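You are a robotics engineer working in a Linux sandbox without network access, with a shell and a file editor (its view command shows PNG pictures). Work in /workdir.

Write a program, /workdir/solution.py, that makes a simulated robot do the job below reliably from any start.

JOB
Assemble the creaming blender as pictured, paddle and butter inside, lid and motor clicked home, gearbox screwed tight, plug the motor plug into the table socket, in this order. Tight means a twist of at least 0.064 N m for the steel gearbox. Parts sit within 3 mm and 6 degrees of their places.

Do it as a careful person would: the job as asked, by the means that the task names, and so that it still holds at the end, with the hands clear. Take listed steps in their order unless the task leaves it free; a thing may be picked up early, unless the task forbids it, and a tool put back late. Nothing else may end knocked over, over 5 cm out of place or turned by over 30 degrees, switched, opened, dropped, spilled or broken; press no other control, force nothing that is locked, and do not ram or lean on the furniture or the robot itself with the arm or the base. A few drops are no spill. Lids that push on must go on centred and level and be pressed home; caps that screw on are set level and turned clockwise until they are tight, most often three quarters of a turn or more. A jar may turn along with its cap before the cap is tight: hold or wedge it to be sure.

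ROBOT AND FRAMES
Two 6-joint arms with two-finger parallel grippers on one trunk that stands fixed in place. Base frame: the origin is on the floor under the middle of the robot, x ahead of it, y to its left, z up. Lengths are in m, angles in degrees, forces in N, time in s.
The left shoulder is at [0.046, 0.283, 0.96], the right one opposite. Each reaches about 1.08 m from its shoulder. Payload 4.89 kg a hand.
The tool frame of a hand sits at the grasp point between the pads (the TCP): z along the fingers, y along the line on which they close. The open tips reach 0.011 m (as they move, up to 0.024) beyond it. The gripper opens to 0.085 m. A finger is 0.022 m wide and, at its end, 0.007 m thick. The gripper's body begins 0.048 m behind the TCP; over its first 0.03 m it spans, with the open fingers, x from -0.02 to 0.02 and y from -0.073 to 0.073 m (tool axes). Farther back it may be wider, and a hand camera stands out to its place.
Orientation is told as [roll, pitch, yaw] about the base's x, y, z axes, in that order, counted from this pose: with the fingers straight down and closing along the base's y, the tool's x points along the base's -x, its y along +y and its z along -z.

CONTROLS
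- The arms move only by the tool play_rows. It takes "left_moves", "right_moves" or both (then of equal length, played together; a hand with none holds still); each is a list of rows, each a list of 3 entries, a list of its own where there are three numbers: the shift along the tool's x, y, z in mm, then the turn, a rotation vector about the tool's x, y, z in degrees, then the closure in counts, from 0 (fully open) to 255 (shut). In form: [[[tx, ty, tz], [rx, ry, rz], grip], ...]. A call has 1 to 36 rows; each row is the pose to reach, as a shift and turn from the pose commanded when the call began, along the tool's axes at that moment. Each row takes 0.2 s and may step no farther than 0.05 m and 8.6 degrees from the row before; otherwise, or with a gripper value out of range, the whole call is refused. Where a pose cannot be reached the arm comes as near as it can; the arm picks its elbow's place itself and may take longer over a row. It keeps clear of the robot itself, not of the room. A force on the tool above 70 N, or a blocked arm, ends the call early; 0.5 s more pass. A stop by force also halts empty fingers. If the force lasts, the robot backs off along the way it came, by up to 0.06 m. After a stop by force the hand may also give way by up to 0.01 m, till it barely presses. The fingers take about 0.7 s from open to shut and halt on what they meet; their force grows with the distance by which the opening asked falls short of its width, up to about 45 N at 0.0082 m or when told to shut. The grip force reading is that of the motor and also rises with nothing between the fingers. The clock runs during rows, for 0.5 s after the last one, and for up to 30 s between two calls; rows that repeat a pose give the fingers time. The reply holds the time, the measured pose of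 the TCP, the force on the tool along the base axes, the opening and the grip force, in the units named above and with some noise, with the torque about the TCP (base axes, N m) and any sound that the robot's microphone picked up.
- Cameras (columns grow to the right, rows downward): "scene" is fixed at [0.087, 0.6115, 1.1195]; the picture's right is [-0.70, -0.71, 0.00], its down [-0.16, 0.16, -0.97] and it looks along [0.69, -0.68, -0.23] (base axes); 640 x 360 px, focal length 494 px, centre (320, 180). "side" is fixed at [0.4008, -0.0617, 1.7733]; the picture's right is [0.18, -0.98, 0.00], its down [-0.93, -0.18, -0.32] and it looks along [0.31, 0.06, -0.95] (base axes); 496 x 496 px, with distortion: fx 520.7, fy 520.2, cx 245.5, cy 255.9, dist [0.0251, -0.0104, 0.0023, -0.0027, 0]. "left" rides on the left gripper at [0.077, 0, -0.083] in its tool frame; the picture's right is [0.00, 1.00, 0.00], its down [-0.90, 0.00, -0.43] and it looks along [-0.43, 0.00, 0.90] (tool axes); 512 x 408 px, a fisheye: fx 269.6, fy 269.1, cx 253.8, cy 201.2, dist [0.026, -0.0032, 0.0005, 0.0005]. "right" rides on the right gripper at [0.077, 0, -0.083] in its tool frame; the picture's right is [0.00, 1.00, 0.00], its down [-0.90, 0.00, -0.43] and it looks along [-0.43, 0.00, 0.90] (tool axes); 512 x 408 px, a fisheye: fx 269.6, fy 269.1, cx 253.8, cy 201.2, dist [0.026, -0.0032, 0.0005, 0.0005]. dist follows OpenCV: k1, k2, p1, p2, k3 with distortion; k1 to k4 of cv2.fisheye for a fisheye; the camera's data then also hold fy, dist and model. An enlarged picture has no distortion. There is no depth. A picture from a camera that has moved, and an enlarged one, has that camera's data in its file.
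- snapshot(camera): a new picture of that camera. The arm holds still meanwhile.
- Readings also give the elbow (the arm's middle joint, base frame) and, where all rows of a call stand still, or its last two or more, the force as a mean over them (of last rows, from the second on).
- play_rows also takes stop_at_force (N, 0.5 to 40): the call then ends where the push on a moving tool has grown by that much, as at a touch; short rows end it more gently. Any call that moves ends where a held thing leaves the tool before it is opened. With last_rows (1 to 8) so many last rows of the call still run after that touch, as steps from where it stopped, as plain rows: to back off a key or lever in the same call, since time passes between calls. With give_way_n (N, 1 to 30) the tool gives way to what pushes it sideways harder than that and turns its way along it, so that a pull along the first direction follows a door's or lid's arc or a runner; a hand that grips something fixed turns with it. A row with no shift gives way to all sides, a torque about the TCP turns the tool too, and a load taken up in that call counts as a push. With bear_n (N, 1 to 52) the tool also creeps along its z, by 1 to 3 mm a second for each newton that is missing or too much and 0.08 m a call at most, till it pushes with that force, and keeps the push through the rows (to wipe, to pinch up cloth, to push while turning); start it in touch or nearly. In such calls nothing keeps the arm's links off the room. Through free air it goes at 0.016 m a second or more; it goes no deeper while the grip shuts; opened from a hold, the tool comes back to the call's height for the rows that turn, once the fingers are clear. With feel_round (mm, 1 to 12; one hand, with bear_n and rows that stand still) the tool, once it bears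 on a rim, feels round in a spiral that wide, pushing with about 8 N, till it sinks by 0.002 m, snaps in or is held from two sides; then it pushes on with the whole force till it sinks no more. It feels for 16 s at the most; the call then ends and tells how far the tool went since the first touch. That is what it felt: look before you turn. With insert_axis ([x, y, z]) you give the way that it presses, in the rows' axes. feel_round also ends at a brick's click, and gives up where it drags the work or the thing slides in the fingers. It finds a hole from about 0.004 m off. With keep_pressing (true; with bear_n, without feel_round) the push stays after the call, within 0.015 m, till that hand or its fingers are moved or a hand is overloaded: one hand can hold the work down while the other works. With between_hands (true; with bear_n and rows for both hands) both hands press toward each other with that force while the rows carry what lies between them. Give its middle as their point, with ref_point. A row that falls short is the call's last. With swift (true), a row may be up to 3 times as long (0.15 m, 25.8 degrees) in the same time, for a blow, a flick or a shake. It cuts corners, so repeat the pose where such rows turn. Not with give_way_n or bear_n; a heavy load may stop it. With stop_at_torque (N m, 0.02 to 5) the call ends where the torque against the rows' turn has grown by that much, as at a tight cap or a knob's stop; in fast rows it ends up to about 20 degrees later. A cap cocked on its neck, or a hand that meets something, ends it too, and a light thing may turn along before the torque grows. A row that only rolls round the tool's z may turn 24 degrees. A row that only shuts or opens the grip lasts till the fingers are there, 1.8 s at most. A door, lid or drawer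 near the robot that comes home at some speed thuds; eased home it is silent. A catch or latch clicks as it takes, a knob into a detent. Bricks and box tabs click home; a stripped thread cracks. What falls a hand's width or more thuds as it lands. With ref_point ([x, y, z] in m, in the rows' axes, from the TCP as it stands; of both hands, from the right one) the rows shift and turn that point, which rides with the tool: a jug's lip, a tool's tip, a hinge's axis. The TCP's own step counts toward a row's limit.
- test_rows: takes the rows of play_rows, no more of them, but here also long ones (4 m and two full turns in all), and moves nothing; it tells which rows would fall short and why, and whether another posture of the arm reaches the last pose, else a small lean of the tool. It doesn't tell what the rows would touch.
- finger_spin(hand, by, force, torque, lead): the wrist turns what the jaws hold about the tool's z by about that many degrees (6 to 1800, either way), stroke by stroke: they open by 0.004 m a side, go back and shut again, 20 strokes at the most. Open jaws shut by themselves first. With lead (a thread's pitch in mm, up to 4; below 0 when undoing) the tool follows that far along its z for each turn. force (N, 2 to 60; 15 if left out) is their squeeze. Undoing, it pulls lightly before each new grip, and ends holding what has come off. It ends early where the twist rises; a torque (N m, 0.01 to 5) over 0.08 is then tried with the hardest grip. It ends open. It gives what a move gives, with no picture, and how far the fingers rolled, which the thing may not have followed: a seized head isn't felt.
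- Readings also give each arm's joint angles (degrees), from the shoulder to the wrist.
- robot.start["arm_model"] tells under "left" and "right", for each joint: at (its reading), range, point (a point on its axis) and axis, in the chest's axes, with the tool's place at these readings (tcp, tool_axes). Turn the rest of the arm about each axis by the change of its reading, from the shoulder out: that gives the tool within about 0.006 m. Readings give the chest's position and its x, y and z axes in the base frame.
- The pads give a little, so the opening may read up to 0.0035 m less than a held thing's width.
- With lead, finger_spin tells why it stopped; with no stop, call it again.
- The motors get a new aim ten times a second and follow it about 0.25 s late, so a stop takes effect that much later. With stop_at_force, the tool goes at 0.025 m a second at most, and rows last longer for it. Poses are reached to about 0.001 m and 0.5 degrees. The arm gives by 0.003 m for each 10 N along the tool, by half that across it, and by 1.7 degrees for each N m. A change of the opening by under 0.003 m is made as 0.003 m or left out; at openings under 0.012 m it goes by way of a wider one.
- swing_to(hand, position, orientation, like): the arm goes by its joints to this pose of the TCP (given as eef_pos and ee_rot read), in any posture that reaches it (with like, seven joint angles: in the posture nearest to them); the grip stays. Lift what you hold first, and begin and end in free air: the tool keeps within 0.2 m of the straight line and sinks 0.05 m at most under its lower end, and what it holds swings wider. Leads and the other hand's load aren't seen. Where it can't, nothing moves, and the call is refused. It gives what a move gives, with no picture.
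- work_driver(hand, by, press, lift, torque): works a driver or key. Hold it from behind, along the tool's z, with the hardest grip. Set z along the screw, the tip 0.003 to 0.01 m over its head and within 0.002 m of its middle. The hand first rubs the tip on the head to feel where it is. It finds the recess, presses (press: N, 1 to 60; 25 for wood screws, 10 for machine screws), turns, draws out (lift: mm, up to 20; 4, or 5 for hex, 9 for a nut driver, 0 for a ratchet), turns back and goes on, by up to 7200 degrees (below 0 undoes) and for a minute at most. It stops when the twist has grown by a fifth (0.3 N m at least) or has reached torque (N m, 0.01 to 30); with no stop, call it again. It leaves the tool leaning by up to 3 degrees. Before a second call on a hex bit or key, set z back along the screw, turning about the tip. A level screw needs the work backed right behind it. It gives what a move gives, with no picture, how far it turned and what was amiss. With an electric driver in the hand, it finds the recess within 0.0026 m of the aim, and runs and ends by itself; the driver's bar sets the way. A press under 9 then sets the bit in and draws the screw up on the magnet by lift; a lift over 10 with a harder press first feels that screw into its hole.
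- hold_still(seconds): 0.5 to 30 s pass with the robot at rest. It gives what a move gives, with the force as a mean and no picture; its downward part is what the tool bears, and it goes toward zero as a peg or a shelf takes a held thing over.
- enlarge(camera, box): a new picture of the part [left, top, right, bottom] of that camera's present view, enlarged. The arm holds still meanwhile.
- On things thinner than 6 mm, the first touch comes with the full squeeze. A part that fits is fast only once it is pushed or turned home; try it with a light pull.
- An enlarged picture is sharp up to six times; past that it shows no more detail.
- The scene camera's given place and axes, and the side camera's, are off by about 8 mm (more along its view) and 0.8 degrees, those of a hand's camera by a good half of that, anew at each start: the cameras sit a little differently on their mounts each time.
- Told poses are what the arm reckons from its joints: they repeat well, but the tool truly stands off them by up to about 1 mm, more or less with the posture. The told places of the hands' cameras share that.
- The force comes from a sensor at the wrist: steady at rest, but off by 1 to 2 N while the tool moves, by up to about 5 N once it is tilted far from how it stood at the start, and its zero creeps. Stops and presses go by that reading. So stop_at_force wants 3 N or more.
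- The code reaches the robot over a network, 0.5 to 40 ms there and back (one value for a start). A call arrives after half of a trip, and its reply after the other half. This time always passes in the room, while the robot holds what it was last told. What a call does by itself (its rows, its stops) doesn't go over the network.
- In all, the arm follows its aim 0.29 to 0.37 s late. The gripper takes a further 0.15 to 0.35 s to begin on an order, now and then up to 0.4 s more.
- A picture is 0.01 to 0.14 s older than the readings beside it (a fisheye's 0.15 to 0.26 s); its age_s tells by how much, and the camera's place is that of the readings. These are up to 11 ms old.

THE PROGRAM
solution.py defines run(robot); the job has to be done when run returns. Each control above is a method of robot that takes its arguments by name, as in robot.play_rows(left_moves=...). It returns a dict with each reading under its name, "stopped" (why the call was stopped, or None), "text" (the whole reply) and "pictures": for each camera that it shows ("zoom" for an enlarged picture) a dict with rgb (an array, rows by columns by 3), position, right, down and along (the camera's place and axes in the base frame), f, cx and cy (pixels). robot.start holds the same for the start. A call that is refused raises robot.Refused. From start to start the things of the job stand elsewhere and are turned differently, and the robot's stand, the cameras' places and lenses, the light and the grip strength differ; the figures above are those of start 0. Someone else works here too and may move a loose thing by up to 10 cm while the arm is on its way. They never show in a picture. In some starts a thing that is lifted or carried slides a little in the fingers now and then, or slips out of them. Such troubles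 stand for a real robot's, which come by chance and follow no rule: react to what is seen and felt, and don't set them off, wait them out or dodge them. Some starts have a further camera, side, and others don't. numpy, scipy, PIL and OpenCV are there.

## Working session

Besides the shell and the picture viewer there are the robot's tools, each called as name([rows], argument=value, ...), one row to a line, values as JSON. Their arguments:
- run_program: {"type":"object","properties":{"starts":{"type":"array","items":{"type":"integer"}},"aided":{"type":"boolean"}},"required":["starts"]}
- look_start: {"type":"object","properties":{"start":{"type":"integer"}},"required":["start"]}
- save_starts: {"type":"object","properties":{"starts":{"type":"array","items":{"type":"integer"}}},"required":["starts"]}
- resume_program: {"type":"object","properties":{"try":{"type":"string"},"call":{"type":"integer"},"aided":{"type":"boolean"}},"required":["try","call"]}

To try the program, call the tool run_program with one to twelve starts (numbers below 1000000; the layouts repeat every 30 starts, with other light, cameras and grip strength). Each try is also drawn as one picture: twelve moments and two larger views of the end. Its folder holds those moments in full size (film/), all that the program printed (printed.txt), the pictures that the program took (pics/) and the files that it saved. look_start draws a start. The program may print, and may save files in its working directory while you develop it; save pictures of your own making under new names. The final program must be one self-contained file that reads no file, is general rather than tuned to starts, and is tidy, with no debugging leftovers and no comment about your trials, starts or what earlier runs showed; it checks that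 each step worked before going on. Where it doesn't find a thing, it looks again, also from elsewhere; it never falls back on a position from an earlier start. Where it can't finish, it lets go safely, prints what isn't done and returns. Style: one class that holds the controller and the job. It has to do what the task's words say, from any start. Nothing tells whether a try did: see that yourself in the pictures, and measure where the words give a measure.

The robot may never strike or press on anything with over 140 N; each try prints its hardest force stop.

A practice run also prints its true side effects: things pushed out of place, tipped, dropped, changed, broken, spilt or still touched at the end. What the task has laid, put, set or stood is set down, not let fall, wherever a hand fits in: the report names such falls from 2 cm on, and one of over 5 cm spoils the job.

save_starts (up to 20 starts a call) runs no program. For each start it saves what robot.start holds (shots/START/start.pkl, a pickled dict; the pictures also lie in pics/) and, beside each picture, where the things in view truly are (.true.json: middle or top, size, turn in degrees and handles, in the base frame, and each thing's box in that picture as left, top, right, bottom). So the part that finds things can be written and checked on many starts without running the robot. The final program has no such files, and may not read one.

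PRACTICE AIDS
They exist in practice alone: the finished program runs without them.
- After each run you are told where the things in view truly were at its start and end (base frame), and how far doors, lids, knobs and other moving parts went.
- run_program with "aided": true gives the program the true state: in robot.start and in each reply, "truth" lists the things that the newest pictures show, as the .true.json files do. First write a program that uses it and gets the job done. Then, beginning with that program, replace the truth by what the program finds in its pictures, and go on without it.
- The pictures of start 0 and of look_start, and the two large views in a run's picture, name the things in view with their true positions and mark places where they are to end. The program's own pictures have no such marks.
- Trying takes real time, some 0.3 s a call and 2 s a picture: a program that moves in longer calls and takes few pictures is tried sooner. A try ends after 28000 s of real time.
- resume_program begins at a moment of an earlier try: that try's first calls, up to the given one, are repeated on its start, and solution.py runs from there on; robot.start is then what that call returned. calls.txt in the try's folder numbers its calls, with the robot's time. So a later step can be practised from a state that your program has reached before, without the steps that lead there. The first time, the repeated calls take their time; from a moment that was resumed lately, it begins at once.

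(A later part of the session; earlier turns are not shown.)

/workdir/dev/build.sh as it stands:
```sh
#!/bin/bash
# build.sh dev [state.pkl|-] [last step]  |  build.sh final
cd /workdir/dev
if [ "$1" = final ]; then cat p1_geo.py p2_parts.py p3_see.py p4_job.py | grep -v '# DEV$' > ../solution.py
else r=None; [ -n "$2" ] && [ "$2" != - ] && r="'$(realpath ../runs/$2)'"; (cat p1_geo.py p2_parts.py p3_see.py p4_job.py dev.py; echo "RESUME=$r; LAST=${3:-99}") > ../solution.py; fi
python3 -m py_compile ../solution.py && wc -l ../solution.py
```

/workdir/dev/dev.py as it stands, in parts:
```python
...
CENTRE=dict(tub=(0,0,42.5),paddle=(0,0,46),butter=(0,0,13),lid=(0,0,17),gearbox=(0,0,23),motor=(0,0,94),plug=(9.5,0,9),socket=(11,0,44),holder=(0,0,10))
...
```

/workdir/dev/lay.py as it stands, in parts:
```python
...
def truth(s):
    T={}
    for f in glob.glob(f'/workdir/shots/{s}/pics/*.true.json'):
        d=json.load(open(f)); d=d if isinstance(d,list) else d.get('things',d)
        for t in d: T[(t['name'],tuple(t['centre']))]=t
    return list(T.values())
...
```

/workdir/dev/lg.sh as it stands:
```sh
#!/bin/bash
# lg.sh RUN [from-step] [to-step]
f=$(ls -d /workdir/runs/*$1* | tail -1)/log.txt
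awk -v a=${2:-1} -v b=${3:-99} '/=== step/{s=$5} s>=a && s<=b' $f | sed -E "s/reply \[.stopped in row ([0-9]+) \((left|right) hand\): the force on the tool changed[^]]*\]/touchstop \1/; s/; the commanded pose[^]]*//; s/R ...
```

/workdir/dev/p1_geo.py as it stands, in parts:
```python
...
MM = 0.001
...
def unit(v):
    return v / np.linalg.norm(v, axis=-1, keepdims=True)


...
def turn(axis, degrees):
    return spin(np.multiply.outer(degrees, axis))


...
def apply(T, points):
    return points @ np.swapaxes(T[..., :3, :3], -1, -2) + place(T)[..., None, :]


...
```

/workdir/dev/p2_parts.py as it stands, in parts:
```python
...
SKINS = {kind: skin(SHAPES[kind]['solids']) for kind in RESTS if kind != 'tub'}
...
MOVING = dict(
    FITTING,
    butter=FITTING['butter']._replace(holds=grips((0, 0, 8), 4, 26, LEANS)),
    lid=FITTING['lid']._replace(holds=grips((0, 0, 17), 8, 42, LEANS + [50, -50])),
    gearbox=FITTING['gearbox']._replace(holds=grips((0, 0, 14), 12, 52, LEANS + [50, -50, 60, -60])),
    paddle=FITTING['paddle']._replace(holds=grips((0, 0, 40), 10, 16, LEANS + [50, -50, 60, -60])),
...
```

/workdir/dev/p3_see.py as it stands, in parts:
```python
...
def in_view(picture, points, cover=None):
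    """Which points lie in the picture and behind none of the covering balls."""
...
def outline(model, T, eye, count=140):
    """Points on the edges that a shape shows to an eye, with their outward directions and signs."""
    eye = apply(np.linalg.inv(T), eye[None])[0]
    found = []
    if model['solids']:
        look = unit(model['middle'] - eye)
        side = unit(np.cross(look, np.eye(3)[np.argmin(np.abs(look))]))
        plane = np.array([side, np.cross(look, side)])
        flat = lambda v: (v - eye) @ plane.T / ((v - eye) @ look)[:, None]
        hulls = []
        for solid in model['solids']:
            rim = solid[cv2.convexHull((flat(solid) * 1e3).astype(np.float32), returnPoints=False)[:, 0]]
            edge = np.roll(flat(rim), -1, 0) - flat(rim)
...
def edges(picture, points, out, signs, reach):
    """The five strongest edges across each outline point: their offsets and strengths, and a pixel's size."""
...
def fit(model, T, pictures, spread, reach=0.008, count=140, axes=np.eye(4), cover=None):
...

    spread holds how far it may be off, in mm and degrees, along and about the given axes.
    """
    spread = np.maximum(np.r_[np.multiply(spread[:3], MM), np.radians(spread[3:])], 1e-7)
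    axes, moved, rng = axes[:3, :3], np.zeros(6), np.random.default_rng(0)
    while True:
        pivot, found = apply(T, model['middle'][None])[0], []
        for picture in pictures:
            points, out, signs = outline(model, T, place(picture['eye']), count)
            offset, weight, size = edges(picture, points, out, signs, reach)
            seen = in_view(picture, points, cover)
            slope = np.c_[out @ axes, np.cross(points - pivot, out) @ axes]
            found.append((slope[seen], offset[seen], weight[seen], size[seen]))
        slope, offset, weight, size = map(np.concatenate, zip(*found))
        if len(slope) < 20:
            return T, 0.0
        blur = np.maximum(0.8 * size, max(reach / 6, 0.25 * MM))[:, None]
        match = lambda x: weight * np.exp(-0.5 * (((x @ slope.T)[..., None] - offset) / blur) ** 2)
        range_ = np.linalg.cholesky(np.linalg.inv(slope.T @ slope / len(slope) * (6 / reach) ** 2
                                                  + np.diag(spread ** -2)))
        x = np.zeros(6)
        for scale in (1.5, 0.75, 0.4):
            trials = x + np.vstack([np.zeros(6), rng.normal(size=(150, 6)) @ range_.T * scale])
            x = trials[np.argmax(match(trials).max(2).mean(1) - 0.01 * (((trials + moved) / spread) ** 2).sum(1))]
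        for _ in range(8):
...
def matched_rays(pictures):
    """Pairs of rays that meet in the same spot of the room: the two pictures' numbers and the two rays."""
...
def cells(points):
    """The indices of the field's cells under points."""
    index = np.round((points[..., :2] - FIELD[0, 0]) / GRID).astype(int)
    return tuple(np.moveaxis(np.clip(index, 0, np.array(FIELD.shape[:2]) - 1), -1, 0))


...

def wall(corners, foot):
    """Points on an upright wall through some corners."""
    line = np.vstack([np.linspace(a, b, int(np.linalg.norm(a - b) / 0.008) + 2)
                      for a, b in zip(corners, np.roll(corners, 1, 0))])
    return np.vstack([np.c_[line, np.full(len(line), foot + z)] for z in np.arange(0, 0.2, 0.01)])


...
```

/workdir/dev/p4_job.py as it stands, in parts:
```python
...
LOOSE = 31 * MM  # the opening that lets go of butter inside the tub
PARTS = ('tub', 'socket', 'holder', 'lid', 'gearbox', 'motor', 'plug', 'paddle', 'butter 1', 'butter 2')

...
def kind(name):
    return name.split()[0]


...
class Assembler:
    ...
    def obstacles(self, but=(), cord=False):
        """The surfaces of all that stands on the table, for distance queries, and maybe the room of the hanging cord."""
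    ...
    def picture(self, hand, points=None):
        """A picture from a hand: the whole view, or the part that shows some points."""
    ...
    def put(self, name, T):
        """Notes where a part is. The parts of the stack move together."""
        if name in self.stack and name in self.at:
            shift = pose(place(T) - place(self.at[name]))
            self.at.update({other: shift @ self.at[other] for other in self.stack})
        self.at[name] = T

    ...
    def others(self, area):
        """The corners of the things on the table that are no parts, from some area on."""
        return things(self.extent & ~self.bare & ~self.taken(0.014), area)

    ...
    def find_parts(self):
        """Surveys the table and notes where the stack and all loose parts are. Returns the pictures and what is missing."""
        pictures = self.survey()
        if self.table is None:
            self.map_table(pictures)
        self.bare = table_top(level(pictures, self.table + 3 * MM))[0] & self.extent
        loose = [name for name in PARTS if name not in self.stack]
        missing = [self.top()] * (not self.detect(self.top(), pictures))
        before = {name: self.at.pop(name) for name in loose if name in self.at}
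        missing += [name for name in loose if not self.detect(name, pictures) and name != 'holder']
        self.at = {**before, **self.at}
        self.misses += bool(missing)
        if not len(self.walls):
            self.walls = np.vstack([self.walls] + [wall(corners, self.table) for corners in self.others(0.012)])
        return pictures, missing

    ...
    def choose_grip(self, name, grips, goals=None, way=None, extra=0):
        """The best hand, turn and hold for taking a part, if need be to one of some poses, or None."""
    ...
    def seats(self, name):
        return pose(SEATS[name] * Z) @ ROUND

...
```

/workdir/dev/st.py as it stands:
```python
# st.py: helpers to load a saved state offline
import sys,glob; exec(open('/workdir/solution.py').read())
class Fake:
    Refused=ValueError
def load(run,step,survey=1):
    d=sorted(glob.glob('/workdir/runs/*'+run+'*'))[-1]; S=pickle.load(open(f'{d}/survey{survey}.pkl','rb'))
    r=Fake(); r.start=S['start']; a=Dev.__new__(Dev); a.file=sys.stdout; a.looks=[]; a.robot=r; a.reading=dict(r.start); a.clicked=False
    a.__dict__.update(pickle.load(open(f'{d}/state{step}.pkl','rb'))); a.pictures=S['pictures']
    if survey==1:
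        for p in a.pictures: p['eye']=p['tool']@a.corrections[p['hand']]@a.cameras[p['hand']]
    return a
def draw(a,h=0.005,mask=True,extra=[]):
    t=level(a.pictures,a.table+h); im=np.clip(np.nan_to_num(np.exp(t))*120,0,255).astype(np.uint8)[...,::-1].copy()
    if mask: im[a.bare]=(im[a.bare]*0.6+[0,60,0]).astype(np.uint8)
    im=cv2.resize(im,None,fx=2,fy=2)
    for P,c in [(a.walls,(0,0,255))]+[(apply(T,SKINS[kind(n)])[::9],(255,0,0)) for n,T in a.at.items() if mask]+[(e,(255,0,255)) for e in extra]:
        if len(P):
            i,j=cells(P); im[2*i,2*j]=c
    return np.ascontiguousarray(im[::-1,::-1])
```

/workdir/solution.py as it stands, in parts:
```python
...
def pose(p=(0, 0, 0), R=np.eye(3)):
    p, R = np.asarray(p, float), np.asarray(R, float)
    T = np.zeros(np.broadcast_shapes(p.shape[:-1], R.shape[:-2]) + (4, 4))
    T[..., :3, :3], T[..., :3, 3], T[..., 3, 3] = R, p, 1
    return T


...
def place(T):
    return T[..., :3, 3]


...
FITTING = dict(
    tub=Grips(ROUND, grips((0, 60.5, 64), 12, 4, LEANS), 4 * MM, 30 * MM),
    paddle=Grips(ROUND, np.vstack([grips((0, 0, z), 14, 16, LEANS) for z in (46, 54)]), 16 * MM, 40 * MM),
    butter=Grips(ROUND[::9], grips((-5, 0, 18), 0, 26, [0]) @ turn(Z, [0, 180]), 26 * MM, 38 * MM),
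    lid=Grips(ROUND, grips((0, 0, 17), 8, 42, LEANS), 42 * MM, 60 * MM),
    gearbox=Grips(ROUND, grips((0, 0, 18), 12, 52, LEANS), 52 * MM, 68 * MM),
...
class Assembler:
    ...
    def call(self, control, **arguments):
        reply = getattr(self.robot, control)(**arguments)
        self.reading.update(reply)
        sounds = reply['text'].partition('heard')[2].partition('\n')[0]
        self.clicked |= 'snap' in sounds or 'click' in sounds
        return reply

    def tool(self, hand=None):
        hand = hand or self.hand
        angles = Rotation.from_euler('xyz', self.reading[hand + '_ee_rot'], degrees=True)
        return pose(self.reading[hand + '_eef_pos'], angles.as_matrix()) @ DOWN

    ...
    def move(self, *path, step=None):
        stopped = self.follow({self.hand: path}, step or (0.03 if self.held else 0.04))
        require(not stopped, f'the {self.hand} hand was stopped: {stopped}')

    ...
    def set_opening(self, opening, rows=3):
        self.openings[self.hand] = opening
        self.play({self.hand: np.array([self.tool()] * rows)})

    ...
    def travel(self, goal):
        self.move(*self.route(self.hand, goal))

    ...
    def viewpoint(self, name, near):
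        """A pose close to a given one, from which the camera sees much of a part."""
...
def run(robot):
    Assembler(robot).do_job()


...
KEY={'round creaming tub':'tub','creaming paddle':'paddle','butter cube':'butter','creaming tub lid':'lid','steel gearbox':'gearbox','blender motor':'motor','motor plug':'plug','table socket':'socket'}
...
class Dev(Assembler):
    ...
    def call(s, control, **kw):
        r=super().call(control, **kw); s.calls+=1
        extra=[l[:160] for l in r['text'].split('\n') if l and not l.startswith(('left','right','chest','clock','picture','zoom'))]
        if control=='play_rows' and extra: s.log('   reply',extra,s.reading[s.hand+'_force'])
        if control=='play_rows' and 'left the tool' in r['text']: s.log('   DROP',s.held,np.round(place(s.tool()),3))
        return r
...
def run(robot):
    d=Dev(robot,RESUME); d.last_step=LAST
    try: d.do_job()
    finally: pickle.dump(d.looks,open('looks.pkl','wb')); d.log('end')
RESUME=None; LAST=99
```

View /tmp/a.png

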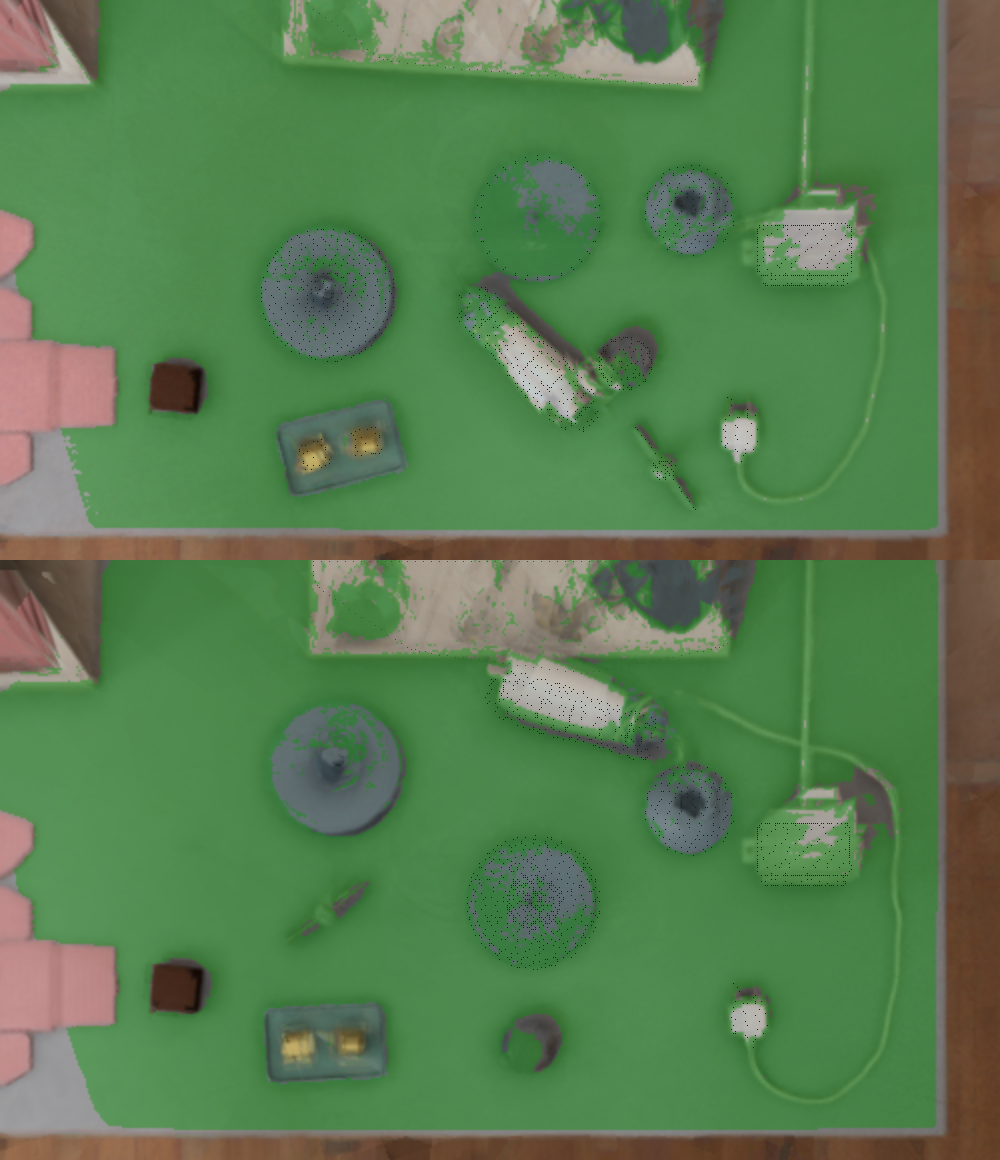

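```bash
cd /workdir; dev/lg.sh 015_start79 5 7; python3 dev/lk.py 015_start75 100,102,109,139; python3 - <<'E'
import pickle,glob
for r in ['015_start75','015_start79']:
    L=pickle.load(open(f'/workdir/runs/{r}/looks.pkl','rb'))
    print([(l['call'],l['name'],l['truth']['centre'][:2]) for l in L if l['truth'] and l['name'] in('tub','lid','gearbox') and l['call']>80 and l['call']<150])
E
```

```text
#74 === step 5 click the lid on
#74 grip lid 0.74 ('left', ([6., 67., 41., 119., 89., -4.]), 10)
#76 measure lid q 0.55 moved [0.8 -0.6 0. ] [0. 0. 0.] ERR [1.5 0.3 -1.8] tilt 0.0/0
#79 grasp lid 0.0412 44.0
#80 lifted [-0.1, 0.2, -0.6] [-0.02, -0.02, 0.01] [0. 0.01 1. ]
#82 measure tub q 0.88 moved [1.7 1.5 -0.8] [0 0 -0.] ERR [1.6 0 -0.9] tilt 0.0/0
#84 held lid q 0.74 moved [-0.3 0.2 0.3] [-0.3 0.2 0. ] ERR [1.2 -0.2 -1.5] tilt 0.5/1
#87 touchstop 17 [0.0, 0.5, 1.1]
#87 touch lid 1.0
#88 reply ['heard: snap'] [-5.4, 3.0, 24.5]
#88 press 26 -1.3 True
#92 measure lid q 0.63 moved [0.5 -0.3 -0.2] [0. 0. -0.] ERR [2.1 -0.3 -1.6] tilt 0.0/0
#92 === step 6 set the gearbox on
#92 grip gearbox 1.31 ('left', ([25., 46., 81., 127., 90., 35.]), 0)
#94 measure gearbox q 0.75 moved [0.3 0.8 0.1] [0 0 0.] ERR [1.2 -0.2 -1.1] tilt 0.0/0
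#97 grasp gearbox 0.0527 43.7
#98 lifted [-0.3, -0.4, -1.0] [0.07, -0.06, 0.02] [0 0 1.]
#100 measure lid q 0.71 moved [0.5 -0.2 -0.3] [0. 0 -0.] ERR [2.1 -0.2 -1.7] tilt 0.0/0
#102 held gearbox q 0.66 moved [-0.4 0.3 -0.2] [0.1 0.2 0. ] ERR [1.3 0.4 -1.2] tilt 0.5/0
#105 touchstop 16 [-0.3, -0.3, 0.6]
#105 touch gearbox 4.0
#109 measure gearbox q 0.71 moved [-0.5 -0.3 1.2] [0 0 -0.] ERR [1.7 0.5 -0.6] tilt 0.0/0
#109 === step 7 screw the gearbox tight
#111 measure gearbox q 0.84 moved [-1.1 -0.2 0.7] [0. 0. -0.] ERR [1. 0.6 -1. ] tilt 0.0/0
#114 grasp gearbox 0.0521 43.5
#115 roll None [-0.11, -0.2, 0.02] [0.0005 -0.0005 -0.0027] 209.8
#116 reply ['stopped in row 5 (left hand): the torque grew by the amount asked] [0.0, 0.2, 1.1]
#116 roll stopped in row 5 (left hand): the torque grew by the amount asked] [-0.0001 -0.0008 -0.0029] 188.70000000000002
#117 roll [0.01, 0.03, 0.13] 0.02
#118 roll [0.02, 0.02, 0.14] 0.02
#119 roll [-0.03, -0.01, 0.22] 0.02
[(82, 'tub', [0.706, 0.042]), (84, 'lid', [0.706, 0.043]), (92, 'lid', [0.706, 0.042]), (94, 'gearbox', [0.731, -0.11]), (100, 'lid', [0.706, 0.042]), (102, 'gearbox', [0.705, 0.043]), (109, 'gearbox', [0.696, 0.044]), (133, 'gearbox', [0.696, 0.044]), (139, 'lid', [0.696, 0.044]), (141, 'gearbox', [0.695, 0.043]), (148, 'gearbox', [0.696, 0.044])]
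[(82, 'tub', [0.777, 0.021]), (84, 'lid', [0.778, 0.021]), (92, 'lid', [0.777, 0.021]), (94, 'gearbox', [0.655, -0.005]), (100, 'lid', [0.777, 0.021]), (102, 'gearbox', [0.778, 0.02]), (109, 'gearbox', [0.777, 0.02]), (111, 'gearbox', [0.777, 0.02]), (129, 'gearbox', [0.769, 0.021]), (131, 'gearbox', [0.769, 0.021])]
```

View /tmp/a.png

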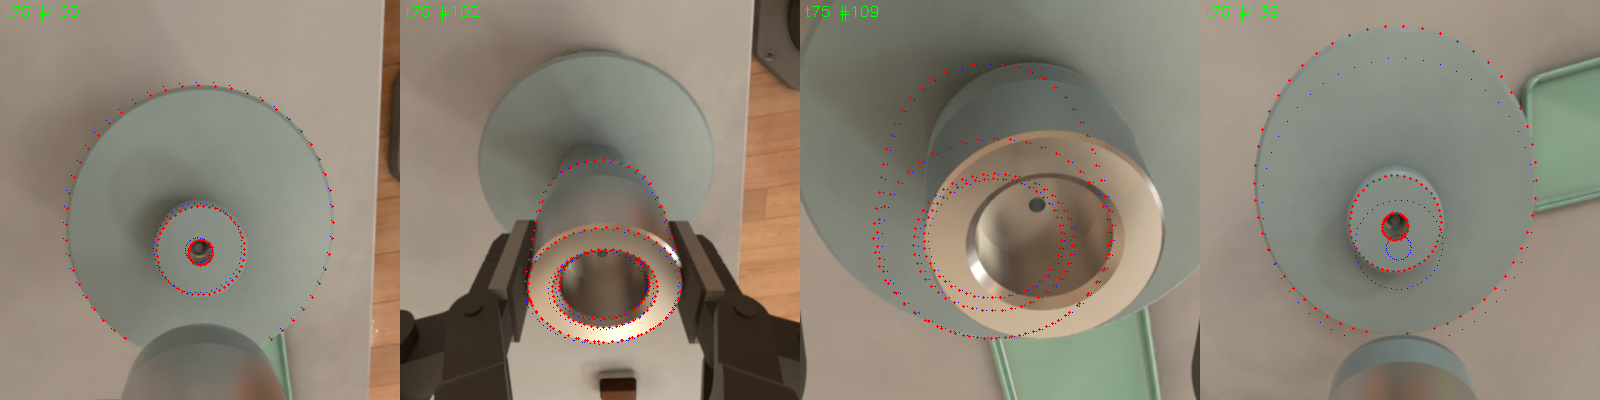

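```bash
cd /workdir; cat > dev/x.sh <<'E'
#!/bin/bash
# x.sh RUN/stateN.pkl < body : experiment with Dev object d
cd /workdir; dev/build.sh dev $1 > /dev/null
( echo "def run(robot):"; echo "    d=Dev(robot,RESUME)"; echo "    def truth(*k):"; echo "        d.call('snapshot',camera='scene'); a=list(d.reading['truth']); d.call('snapshot',camera=d.hand); return {KEY[t['name']]:t for t in a+d.reading['truth'] if KEY.get(t['name']) in k}"; echo "    try:"; sed 's/^/        /'; echo "    finally: pickle.dump(d.looks,open('looks.pkl','wb'))" ) >> solution.py; python3 -m py_compile solution.py
E
chmod +x dev/x.sh; dev/x.sh 015_start75/state6.pkl <<'E'
d.hand='left'; d.grips=FITTING['gearbox']
def show(w): print(w,place(d.tool()),d.reading['left_width'],d.reading['left_force'],{k:t['centre'] for k,t in truth('gearbox','tub').items()})
show('start'); d.at['gearbox']=pose(place(d.at['tub'])+0.092*Z)
d.set_opening(0.068); show('open')
d.move(d.tool()@pose(-0.05*Z),step=0.02); show('up')
d.travel(d.viewpoint('gearbox',d.tool())); show('view')
E
```

```text
(no output)
```

resume_program(try="015_start75", call=105, aided=true)

```text
start 75: the program ran to its end; ended at 222 s after 11 calls; force stops 0; side effects: none; picture: runs/016_start75/film.png
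truly, at the start (base frame, m): round creaming tub middle [0.705, 0.042, 0.782], turned -87.0 degrees; creaming paddle middle [0.687, 0.309, 0.786], turned -173.0 degrees; butter cube middle [0.685, 0.216, 0.757], turned -82.0 degrees; butter cube middle [0.688, 0.162, 0.757], turned -91.0 degrees; creaming tub lid middle [0.902, 0.192, 0.757], turned -76.0 degrees; steel gearbox middle [0.731, -0.11, 0.763], turned -57.0 degrees; blender motor middle [0.988, -0.017, 0.765], turned 164.0 degrees; motor plug middle [0.697, -0.18, 0.749], turned -90.0 degrees; table socket middle [0.846, -0.245, 0.784], turned -90.0 degrees; butter plate middle [0.687, 0.189, 0.744], turned -87.0 degrees; brownie middle [0.73, 0.38, 0.752], turned -96.0 degrees
truly, at the end (base frame, m): round creaming tub middle [0.696, 0.044, 0.782], turned -88.0 degrees; creaming paddle middle [0.697, 0.044, 0.792], turned 159.0 degrees; butter cube middle [0.688, 0.018, 0.759], turned -110.0 degrees; butter cube middle [0.706, 0.069, 0.759], turned 70.0 degrees; creaming tub lid middle [0.696, 0.044, 0.832], turned -87.0 degrees; steel gearbox middle [0.696, 0.044, 0.855], turned -49.0 degrees; blender motor middle [0.988, -0.017, 0.765], turned 164.0 degrees; motor plug middle [0.697, -0.18, 0.749], turned -90.0 degrees; table socket middle [0.846, -0.245, 0.784], turned -90.0 degrees; butter plate middle [0.687, 0.189, 0.744], turned -87.0 degrees; motor holder middle [0.91, -0.13, 0.75], turned -90.0 degrees; motor cord middle [0.842, -0.229, 0.752]; brownie middle [0.73, 0.38, 0.752], turned -96.0 degrees
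truly, parts that move: pink cake box right inner wall turns from 90 (shut) to 0 (open) degrees: 0 at the start, 0 to 0 on the way, 0 at the end; pink cake box right wall top turns from 90 (shut) to 0 (open) degrees: -0 at the start, -0 to -0 on the way, -0 at the end; pink cake box right outer wall turns from 90 (shut) to 0 (open) degrees: -0 at the start, -0 to -0 on the way, -0 at the end; pink cake box right front ear turns from 90 (shut) to 0 (open) degrees: -0 at the start, -0 to -0 on the way, -0 at the end; pink cake box right back ear turns from 90 (shut) to 0 (open) degrees: 0 at the start, 0 to 0 on the way, 0 at the end; pink cake box right lid wing turns from 90 (shut) to 0 (open) degrees: 0 at the start, 0 to 0 on the way, 0 at the end
start [0.7068 0.0431 0.8706] 0.0524 [-0.3, -0.5, 0.3] {'tub': [0.706, 0.042, 0.782], 'gearbox': [0.706, 0.042, 0.855]}
open [0.7069 0.0435 0.8707] 0.0687 [-3.1, -0.2, 0.1] {'tub': [0.697, 0.043, 0.783], 'gearbox': [0.698, 0.043, 0.856]}
up [0.707  0.0436 0.9208] 0.0687 [-0.3, -0.3, -0.6] {'tub': [0.696, 0.044, 0.782], 'gearbox': [0.696, 0.044, 0.855]}
view [0.7071 0.0436 0.9208] 0.0687 [-0.1, -0.3, -0.4] {'tub': [0.696, 0.044, 0.782], 'gearbox': [0.696, 0.044, 0.855]}
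```

```bash
cd /workdir
dev/build.sh dev -; cat > /tmp/x.py <<'E'
exec(open('/workdir/dev/st.py').read())
for r in ['015_start81','015_start82','015_start75','015_start77']:
    a=load(r,1); S=pickle.load(open(f'/workdir/runs/{r}/survey1.pkl','rb'))
    P=[p for p in a.pictures]
    i,j,u,v=matched_rays(P); E=np.array([p['eye'] for p in P])
    U=np.einsum('nij,nj->ni',E[i,:3,:3],u); V=np.einsum('nij,nj->ni',E[j,:3,:3],v); A=place(E[i]);B=place(E[j])
    n=np.cross(U,V); t=(np.cross(B-A,V)*n).sum(1)/(n*n).sum(1); X_=A+t[:,None]*U; miss=np.abs(((B-A)*unit(n)).sum(1))
    g=(miss<0.001)&(np.linalg.norm(n,axis=1)>0.15)&(X_[:,0]>1.0)&(X_[:,0]<1.3)&(np.abs(X_[:,1])<0.2)&(X_[:,2]>0.76)
    Q=X_[g]; f=least_squares(lambda c:c[0]+c[1]*Q[:,1]+c[2]*(Q[:,2]-.74)-Q[:,0],[1,0,0.5],loss='cauchy',f_scale=0.003).x
    w=a.walls[(np.abs(a.walls[:,1])<0.01)&(a.walls[:,2]<0.745)]
    print(r,len(Q),f,np.percentile(Q[:,2],[1,50,99]),w[:,0].min())
E
python3 /tmp/x.py
```

```text
1503 ../solution.py
015_start81 288 [1.0367 0.0188 0.5686] [0.7638 0.8056 0.9635] 1.0396800000000004
015_start82 443 [1.059  0.0015 0.5721] [0.7624 0.8013 0.9392] 1.0481052631578953
015_start75 406 [1.0622 0.0041 0.5657] [0.7608 0.8007 0.9722] 1.0460000000000005
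015_start77 320 [1.0361 0.0633 0.5807] [0.7617 0.8283 0.9401] 1.0424705882352947
```

```bash
cd /workdir; python3 - <<'E'
import re
def sub(f,a,b,n=1):
    s=open(f).read(); assert s.count(a)>=1,(f,a); open(f,'w').write(s.replace(a,b) if n==0 else s.replace(a,b,n))
p3,p4='dev/p3_see.py','dev/p4_job.py'
sub(p3,"    found = []\n    if model['solids']:","    found = [(np.zeros((0, 3)), np.zeros((0, 3)), np.zeros(0))]\n    if model['solids']:")
sub(p3,"""            points, out, signs = outline(model, T, place(picture['eye']), count)
            offset, weight, size = edges(picture, points, out, signs, reach)
            seen = in_view(picture, points, cover)
            slope = np.c_[out @ axes, np.cross(points - pivot, out) @ axes]
            found.append((slope[seen], offset[seen], weight[seen], size[seen]))
        slope, offset, weight, size = map(np.concatenate, zip(*found))
        if len(slope) < 20:
            return T, 0.0
""","""            points, out, signs = outline(model, T, place(picture['eye']), count)
            seen = in_view(picture, points, cover)
            if seen.any():
                found.append((np.c_[out @ axes, np.cross(points - pivot, out) @ axes][seen],
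                              *edges(picture, points[seen], out[seen], signs[seen], reach)))
        if sum(len(part[0]) for part in found) < 20:
            return T, 0.0
        slope, offset, weight, size = map(np.concatenate, zip(*found))
""")
sub(p3,'''def wall(corners, foot):
    """Points on an upright wall through some corners."""''','''def wall(corners, foot, back):
    """Points on a wall through some corners that leans back a little less than the boards with the pictures do."""''')
sub(p3,"np.full(len(line), foot + z)] for z in","np.full(len(line), foot + z)] + 0.45 * z * back for z in")
sub(p4,"""        if not len(self.walls):
            self.walls = np.vstack([self.walls] + [wall(corners, self.table) for corners in self.others(0.012)])""",
"""        if not len(self.walls) and 'socket' in self.at:
            walls = [wall(corners, self.table, self.at['socket'][:3, 0]) for corners in self.others(0.012)]
            self.walls = np.vstack([self.walls] + walls)""")
E
dev/build.sh dev -
cat > dev/mc.py <<'E'
# mc.py name step n : how often a displaced part has no grip
exec(open('/workdir/dev/st.py').read())
name,step,n=sys.argv[1],int(sys.argv[2]),int(sys.argv[3]); rng=np.random.default_rng(1); tally={}; bad=[]
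for r in ['015_start75','015_start76','015_start78','015_start79','015_start80','015_start82']:
    try: a=load(r,step)
    except FileNotFoundError: continue
    a.log=lambda *x:None; a.walls=a.walls+0.45*(a.walls[:,2:]-a.table)*X; at=dict(a.at)
    if name=='plug': goals=lambda:a.at['socket']@pose([-17*MM,0,35*MM])[None]; way=X
    elif name=='tub': goals=lambda:None; way=None
    else: goals=lambda:a.at['tub']@a.seats(name); way=-Z
    k=0
    while k<n:
        a.at=dict(at); who=name if name=='plug' or rng.random()<0.7 else rng.choice([x for x in at if x not in('socket','holder','butter 1','butter 2','plug') and (x=='tub' or x not in a.stack)])
        T=at[who]; c=apply(T,np.array([CENTRE[kind(who)]])*MM)[0]; d=rng.uniform(0.02,0.1); an=rng.uniform(0,6.28); to=c+[d*np.cos(an),d*np.sin(an),0]
        if name=='plug': to=np.r_[place(at['socket'])[:2]+[0.02,0]+rng.uniform(-0.11,0.11,2),c[2]]
        a.put(who,pose(to)@turn(Z,rng.uniform(-180,180))@pose(-c)@T)
        P=apply(a.at[who],SKINS[kind(who)]); dist=a.obstacles(a.stack if who=='tub' else [who]).query(P)[0].min()
        if dist<0.004 or not a.extent[cells(P)].all() or (name=='plug' and dist>0.015): continue
        if name=='plug' and np.abs(to-place(at['socket'])-0.03*X)[:2].max()<0.04: continue
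        k+=1
        res='fit' if a.choose_grip(name,FITTING[name],goals(),way) else 'move' if a.choose_grip(name,MOVING[name]) else 'none'
        tally[res]=tally.get(res,0)+1
        if res=='none': bad.append((r,who,dict(a.at),a.walls,a.stack)); print(r[-2:],who,np.round(to,3),round(dist*1e3),end=' | ')
print(name,tally); pickle.dump(bad,open(f'/tmp/bad_{name}.pkl','wb'))
E
time (python3 dev/mc.py motor 8 25 & python3 dev/mc.py plug 9 15; wait; python3 dev/mc.py gearbox 6 25 & python3 dev/mc.py lid 5 15;  python3 dev/mc.py paddle 2 15; wait)
```

```text
1504 ../solution.py
75 plug [ 0.941 -0.263  0.748] 12 | 75 plug [ 0.946 -0.204  0.748] 12 | 75 plug [ 0.881 -0.33   0.748] 10 | 75 plug [ 0.922 -0.297  0.748] 4 | 75 plug [ 0.936 -0.283  0.748] 15 | 75 plug [ 0.934 -0.267  0.748] 15 | 75 plug [ 0.816 -0.183  0.748] 9 | 75 plug [ 0.821 -0.178  0.748] 13 | 75 plug [ 0.927 -0.292  0.748] 13 | 75 plug [ 0.935 -0.289  0.748] 14 | 76 plug [ 0.926 -0.255  0.748] 12 | 76 plug [ 0.838 -0.321  0.748] 7 | 76 plug [ 0.799 -0.237  0.748] 11 | 76 plug [ 0.839 -0.177  0.748] 5 | 76 plug [ 0.815 -0.306  0.748] 11 | 76 plug [ 0.925 -0.248  0.748] 12 | 78 plug [ 0.917 -0.308  0.747] 12 | 78 plug [ 0.796 -0.262  0.747] 9 | 78 plug [ 0.799 -0.286  0.747] 11 | 78 plug [ 0.914 -0.306  0.747] 9 | 78 plug [ 0.846 -0.174  0.747] 7 | 78 plug [ 0.931 -0.297  0.747] 11 | 78 plug [ 0.876 -0.328  0.747] 9 | 78 plug [ 0.931 -0.252  0.747] 13 | 79 plug [ 0.925 -0.23   0.748] 10 | 79 plug [ 0.937 -0.276  0.748] 15 | 79 plug [ 0.817 -0.317  0.748] 9 | 79 plug [ 0.84  -0.154  0.748] 8 | 79 plug [ 0.801 -0.205  0.748] 8 | 79 plug [ 0.809 -0.211  0.748] 8 | 79 plug [ 0.838 -0.147  0.748] 11 | 79 plug [ 0.927 -0.298  0.748] 5 | 80 plug [ 0.885 -0.219  0.748] 5 | 80 plug [ 0.962 -0.105  0.748] 10 | 80 plug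 [ 0.938 -0.121  0.748] 12 | 80 plug [ 0.809 -0.135  0.748] 6 | 80 plug [ 0.814 -0.09   0.748] 9 | 80 plug [ 0.829 -0.221  0.748] 7 | 80 plug [ 0.919 -0.126  0.748] 5 | 80 plug [ 0.936 -0.1    0.748] 10 | 80 plug [ 0.94  -0.101  0.748] 5 | plug {'fit': 18, 'none': 41, 'move': 16}
75 motor [1.026 0.046 0.764] 8 | 82 motor [1.013 0.029 0.766] 10 | 82 tub [0.869 0.01  0.782] 39 | 82 motor [ 0.964 -0.069  0.766] 14 | 82 motor [1.003 0.038 0.766] 32 | 82 motor [ 1.015 -0.11   0.766] 15 | 82 motor [1.001 0.01  0.766] 25 | motor {'fit': 133, 'move': 10, 'none': 7}
lid {'fit': 90}
paddle {'fit': 90}
78 gearbox [0.938 0.01  0.761] 9 | 78 gearbox [0.943 0.019 0.761] 8 | 78 gearbox [1.029 0.035 0.761] 5 | 80 gearbox [ 1.053 -0.025  0.761] 10 | 80 gearbox [ 1.066 -0.09   0.761] 68 | gearbox {'fit': 143, 'move': 2, 'none': 5}
real	5m42.899s
user	8m35.398s
sys	0m0.376s
```

```bash
cd /workdir; grep -H -E "DROP|slipped|askew" runs/01[245]*/log.txt | cut -c6-130; dev/lg.sh 015_start78 6 6 | head -24; grep -H "lifted" runs/015*/log.txt | awk '$6<-3.5' | cut -c6-130
```

```text
012_start61/log.txt:#49 104s !!! RuntimeError('the butter 1 lies askew in the fingers')
012_start61/log.txt:#53 107s !!! RuntimeError('the butter 1 lies askew in the fingers')
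012_start62/log.txt:#46 96s !!! RuntimeError('the butter 1 lies askew in the fingers')
012_start62/log.txt:#50 99s !!! RuntimeError('the butter 1 lies askew in the fingers')
012_start62/log.txt:#104 200s !!! RuntimeError('the butter 2 lies askew in the fingers')
012_start62/log.txt:#108 203s !!! RuntimeError('the butter 2 lies askew in the fingers')
012_start62/log.txt:#145 277s !!! RuntimeError('the butter 2 lies askew in the fingers')
012_start62/log.txt:#149 280s !!! RuntimeError('the butter 2 lies askew in the fingers')
012_start62/log.txt:#186 352s !!! RuntimeError('the butter 2 lies askew in the fingers')
012_start63/log.txt:#52 102s !!! RuntimeError('the butter 1 lies askew in the fingers')
012_start63/log.txt:#56 106s !!! RuntimeError('the butter 1 lies askew in the fingers')
012_start63/log.txt:#98 181s !!! RuntimeError('the butter 1 lies askew in the fingers')
012_start63/log.txt:#102 185s !!! RuntimeError('the butter 1 lies askew in the fingers')
012_start64/log.txt:#199 396s !!! RuntimeError('the gearbox lies askew in the fingers')
012_start64/log.txt:#235 464s !!! RuntimeError('the gearbox lies askew in the fingers')
012_start65/log.txt:#59 131s !!! RuntimeError('the butter 1 lies askew in the fingers')
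012_start65/log.txt:#63 134s !!! RuntimeError('the butter 1 lies askew in the fingers')
012_start65/log.txt:#138 275s !!! RuntimeError('the lid slipped out of the fingers')
012_start66/log.txt:#101 221s !!! RuntimeError('the gearbox lies askew in the fingers')
014_start67/log.txt:#134 262s !!! RuntimeError('the motor lies askew in the fingers')
014_start67/log.txt:#138 266s !!! RuntimeError('the motor lies askew in the fingers')
014_start68/log.txt:#147 295s    DROP motor [0.717 0.084 0.822]
014_start68/log.txt:#147 295s !!! RuntimeError('the motor slipped out of the fingers')
014_start70/log.txt:#118 236s    DROP gearbox [0.848 0.248 0.827]
014_start70/log.txt:#118 236s !!! RuntimeError('the gearbox slipped out of the fingers')
015_start78/log.txt:#110 208s !!! RuntimeError('the gearbox lies askew in the fingers')
015_start78/log.txt:#114 212s    DROP gearbox [0.863 0.072 1.013]
015_start78/log.txt:#114 212s !!! RuntimeError('the gearbox slipped out of the fingers')
#94 === step 6 set the gearbox on
#94 grip gearbox 2.58 ('right', ([12., 80., 24., 131., 77., -24.]), 30)
#97 measure gearbox q 0.65 moved [-0.5 -0.5 0.7] [0 0. -0.] ERR [-0.7 -0.3 -1. ] tilt 0.0/0
#100 grasp gearbox 0.052 36.4
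#101 lifted [0.5, 0.1, -2.3] [0.05, 0.03, 0.02] [0. 0. 1.]
#103 measure lid q 0.40 moved [0.6 -0.1 1.7] [0 0. -0.] ERR [0.2 0.5 -1.4] tilt 0.0/0
#106 detect lid 20 [0.47 0.15 0.13 0.12] 0 0
#108 measure lid q 0.46 moved [-0.2 0.2 0.1] [0 0. 0.] ERR [0.3 0.8 -1.7] tilt 0.0/0
#110 held gearbox q 0.31 moved [-1.6 -0.1 15. ] [-0.4 32.5 0.5] ERR [6.6 7.6 13.4] tilt 32.4/1
#110 !!! ('the gearbox lies askew in the fingers')
#112 measure lid q 0.43 moved [-0.3 -0.1 0. ] [0. 0. 0.] ERR [0. 0.7 -1.6] tilt 0.0/0
#114 reply ['heard: thud', 'stopped in row 5 (right hand): the held thing left the tool] [0.8, 0.0, -1.5]
#114 DROP gearbox [0.863 0.072 1.013]
#114 !!! ('the gearbox slipped out of the fingers')
#133 survey 12
#133 detect lid 20 [0.28 0.19 0.18 0.18] 0 0
#133 detect socket 3 [0.48 0.12 0.12] 0 0
#133 detect holder 2 [0.51 0.26] 0 0
#133 detect gearbox 10 [0.53 0.36 0.34 0.33] 4 0
#133 detect motor 3 [0.66 0.22 0.1 ] 1 92
#133 detect plug 2 [0.72 0.55] 0 0
#133 grip gearbox 2.36 ('left', ([16., 56., 49., 114., 94., 25.]), 10)
#135 measure gearbox q 0.74 moved [1.5 -0.3 1.1] [0 0. 0.] ERR [1.2 0.4 -0.4] tilt 0.0/0
#138 grasp gearbox 0.052 36.5
015_start75/log.txt:#25 64s lifted [-0.3, 0.0, -0.7] [-0.01, -0.03, -0.01] [-0. -0.  1.]
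015_start75/log.txt:#43 98s lifted [-0.3, -0.6, -0.6] [0.07, -0.04, -0.02] [0. 0. 1.]
015_start75/log.txt:#63 132s lifted [-0.2, -0.4, -0.1] [0.06, -0.03, -0.02] [ 0. -0.  1.]
015_start75/log.txt:#80 168s lifted [-0.4, 0.0, -1.1] [0.0, -0.05, -0.01] [-0.  0.  1.]
015_start75/log.txt:#98 206s lifted [-0.7, 0.0, -1.5] [0.0, -0.1, -0.02] [ 0.01 -0.    1.  ]
015_start75/log.txt:#137 293s lifted [0.2, 0.0, -1.0] [0.0, 0.04, -0.01] [-0.  0.  1.]
015_start75/log.txt:#183 393s lifted [0.5, 0.6, -0.5] [-0.09, 0.06, -0.07] [0.01 0.   1.  ]
015_start76/log.txt:#43 98s lifted [0.2, 0.3, -0.1] [-0.03, 0.02, -0.02] [ 0. -0.  1.]
015_start76/log.txt:#64 138s lifted [-0.6, -0.2, -0.4] [0.04, -0.08, -0.02] [ 0. -0.  1.]
015_start76/log.txt:#82 179s lifted [0.3, -0.3, -0.5] [0.04, 0.04, 0.03] [-0.  0.  1.]
015_start76/log.txt:#100 213s lifted [-0.1, 0.2, -1.2] [-0.03, -0.01, -0.01] [ 0.   -0.01  1.  ]
015_start76/log.txt:#155 323s lifted [0.2, -0.1, -0.2] [0.03, 0.0, -0.03] [0.01 0.   1.  ]
015_start77/log.txt:#25 65s lifted [-0.2, 0.3, -2.7] [0.11, 0.02, -0.01] [-0.  0.  1.]
015_start77/log.txt:#38 94s lifted [-0.3, 0.0, -0.6] [0.01, -0.05, 0.02] [0.01 0.   1.  ]
015_start77/log.txt:#56 130s lifted [0.3, -0.1, -0.3] [0.02, 0.05, 0.0] [-0. -0.  1.]
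015_start77/log.txt:#76 166s lifted [0.2, 0.0, -0.8] [0.01, 0.04, 0.0] [ 0.01 -0.01  1.  ]
015_start77/log.txt:#95 205s lifted [-0.4, 0.1, -1.2] [-0.01, -0.03, 0.01] [-0.01 -0.    1.  ]
015_start77/log.txt:#113 240s lifted [-0.7, 0.3, -1.2] [-0.04, -0.08, 0.03] [0. 0. 1.]
015_start78/log.txt:#25 63s lifted [0.1, -0.3, -0.9] [0.04, 0.01, 0.0] [ 0.01 -0.    1.  ]
015_start78/log.txt:#43 95s lifted [-0.6, -0.3, -1.0] [0.04, -0.09, 0.0] [ 0. -0.  1.]
015_start78/log.txt:#63 127s lifted [-0.1, -0.3, -1.2] [0.04, 0.0, -0.01] [-0.  0.  1.]
015_start78/log.txt:#82 157s lifted [-0.6, -0.5, -1.0] [0.05, -0.07, 0.0] [-0.   -0.01  1.  ]
015_start78/log.txt:#101 197s lifted [0.5, 0.1, -2.3] [0.05, 0.03, 0.02] [0. 0. 1.]
015_start78/log.txt:#139 270s lifted [0.8, -0.3, -2.8] [0.05, 0.08, 0.02] [-0.  0.  1.]
015_start78/log.txt:#186 368s lifted [0.1, 0.4, -1.3] [-0.03, -0.01, -0.02] [0.02 0.01 1.  ]
015_start79/log.txt:#25 64s lifted [-0.1, -0.4, -0.2] [0.04, -0.02, 0.0] [ 0. -0.  1.]
015_start79/log.txt:#63 134s lifted [-0.2, 0.0, -0.1] [0.0, -0.04, -0.03] [-0. -0.  1.]
015_start79/log.txt:#80 166s lifted [-0.1, 0.2, -0.6] [-0.02, -0.02, 0.01] [0.   0.01 1.  ]
015_start79/log.txt:#98 203s lifted [-0.3, -0.4, -1.0] [0.07, -0.06, 0.02] [-0. -0.  1.]
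015_start79/log.txt:#190 392s lifted [0.0, -0.7, -0.7] [0.08, 0.0, 0.03] [ 0.01 -0.    1.  ]
015_start80/log.txt:#57 145s lifted [-0.1, 0.7, -0.4] [-0.07, -0.04, -0.01] [ 0. -0.  1.]
015_start80/log.txt:#95 212s lifted [0.2, 0.7, -0.3] [-0.05, 0.02, -0.01] [0.   0.01 1.  ]
015_start80/log.txt:#114 250s lifted [-0.1, 0.6, -1.0] [-0.09, -0.01, 0.0] [-0.  0.  1.]
015_start81/log.txt:#25 65s lifted [0.0, -0.4, -2.8] [0.13, 0.13, 0.01] [-0. -0.  1.]
015_start82/log.txt:#25 64s lifted [-0.1, 0.4, -0.6] [-0.06, -0.02, 0.0] [-0. -0.  1.]
015_start82/log.txt:#43 96s lifted [-0.1, -0.1, -0.6] [0.02, -0.02, 0.0] [-0.   -0.01  1.  ]
015_start82/log.txt:#61 132s lifted [-0.2, 0.1, -0.3] [0.0, -0.05, 0.0] [ 0.01 -0.01  1.  ]
015_start82/log.txt:#78 162s lifted [0.0, 0.4, -0.8] [-0.04, 0.01, 0.0] [0.   0.01 1.  ]
015_start82/log.txt:#96 196s lifted [-0.1, 0.6, -1.6] [-0.09, -0.03, 0.01] [0.   0.01 1.  ]
```

```bash
cd /workdir; python3 dev/lk.py 015_start78 103,108,110,112 012_start64 199,235 012_start66 101 015_start79 131; python3 - <<'E'
import pickle,glob,numpy as np
L=pickle.load(open(f'/workdir/runs/015_start78/looks.pkl','rb'))
for l in L:
    if l['call']==110: print(l['truth'], l['old'][:3,3]+l['old'][:3,2]*0.023)
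E
for r in 012_start64 012_start66; do dev/lg.sh $r 6 6 | grep -E "grip|grasp|held|lifted|!!!" | head -14; done
```

```text
{'name': 'steel gearbox', 'centre': [0.866, 0.075, 0.86], 'size': [0.053, 0.053, 0.046], 'yaw': -52.0, 'tilt': 1, 'foot_top_z': [0.836, 0.883]} [0.86672303 0.07586361 0.88556231]
#189 grip gearbox 1.5 ('left', ([10., 78., 21., 112., 75., -48.]), 20)
#194 grasp gearbox 0.0524 35.4
#195 reply ['stopped in row 5 (left hand): the held thing left the tool] [-0.6, -0.1, -0.3]
#195 !!! ('the left hand was stopped: stopped in row 5 (left hand): the held thing left the tool
#199 held gearbox q 0.15 moved [2.5 0.3 1.8] [0.1 0.1 0 ] ERR [-174.3 38.9 120.7] tilt 0.2/0
#199 !!! ('the gearbox lies askew in the fingers')
#201 held gearbox q 0.28 moved [-3.7 -0.7 -4.5] [-0.2 -0.3 0. ] ERR [2.3 -1.6 45.9] tilt 0.3/0
#224 grip gearbox 1.48 ('left', ([10., 78., 21., 112., 75., -48.]), 20)
#229 grasp gearbox 0.0524 36.0
#231 reply ['heard: thud', 'stopped in row 6 (left hand): the held thing left the tool] [0.0, -0.1, -1.0]
#231 !!! ('the left hand was stopped: stopped in row 6 (left hand): the held thing left the tool
#235 held gearbox q 0.15 moved [2.8 0. 1.9] [-0.2 -0.6 0.1] ERR [-205.5 -4.8 120.1] tilt 0.6/0
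#235 !!! ('the gearbox lies askew in the fingers')
#237 held gearbox q 0.21 moved [-9.8 0 0.6] [-0.1 -1.7 0. ] ERR [-25.2 -51.3 42.4] tilt 1.8/0
#90 grip gearbox 2.81 ('right', ([15., 78., 33., 150., 80., -12.]), 40)
#96 grasp gearbox 0.0527 35.9
#97 reply ['stopped in row 6 (right hand): the held thing left the tool] [0.8, 0.0, 0.8]
#97 !!! ('the right hand was stopped: stopped in row 6 (right hand): the held thing left the tool
#101 held gearbox q 0.28 moved [-7.8 -0.1 4.3] [-0.2 7.3 0.2] ERR [-199.2 19.1 125.1] tilt 7.4/0
#101 !!! ('the gearbox lies askew in the fingers')
#103 held gearbox q 0.13 moved [4.2 0.5 0.5] [0. -4.6 0 ] ERR [-36. -2.9 37.9] tilt 4.6/0
#122 grip gearbox inf None
#122 !!! ('no grip on the gearbox is within reach')
#141 grip gearbox inf None
#141 !!! ('no grip on the gearbox is within reach')
```

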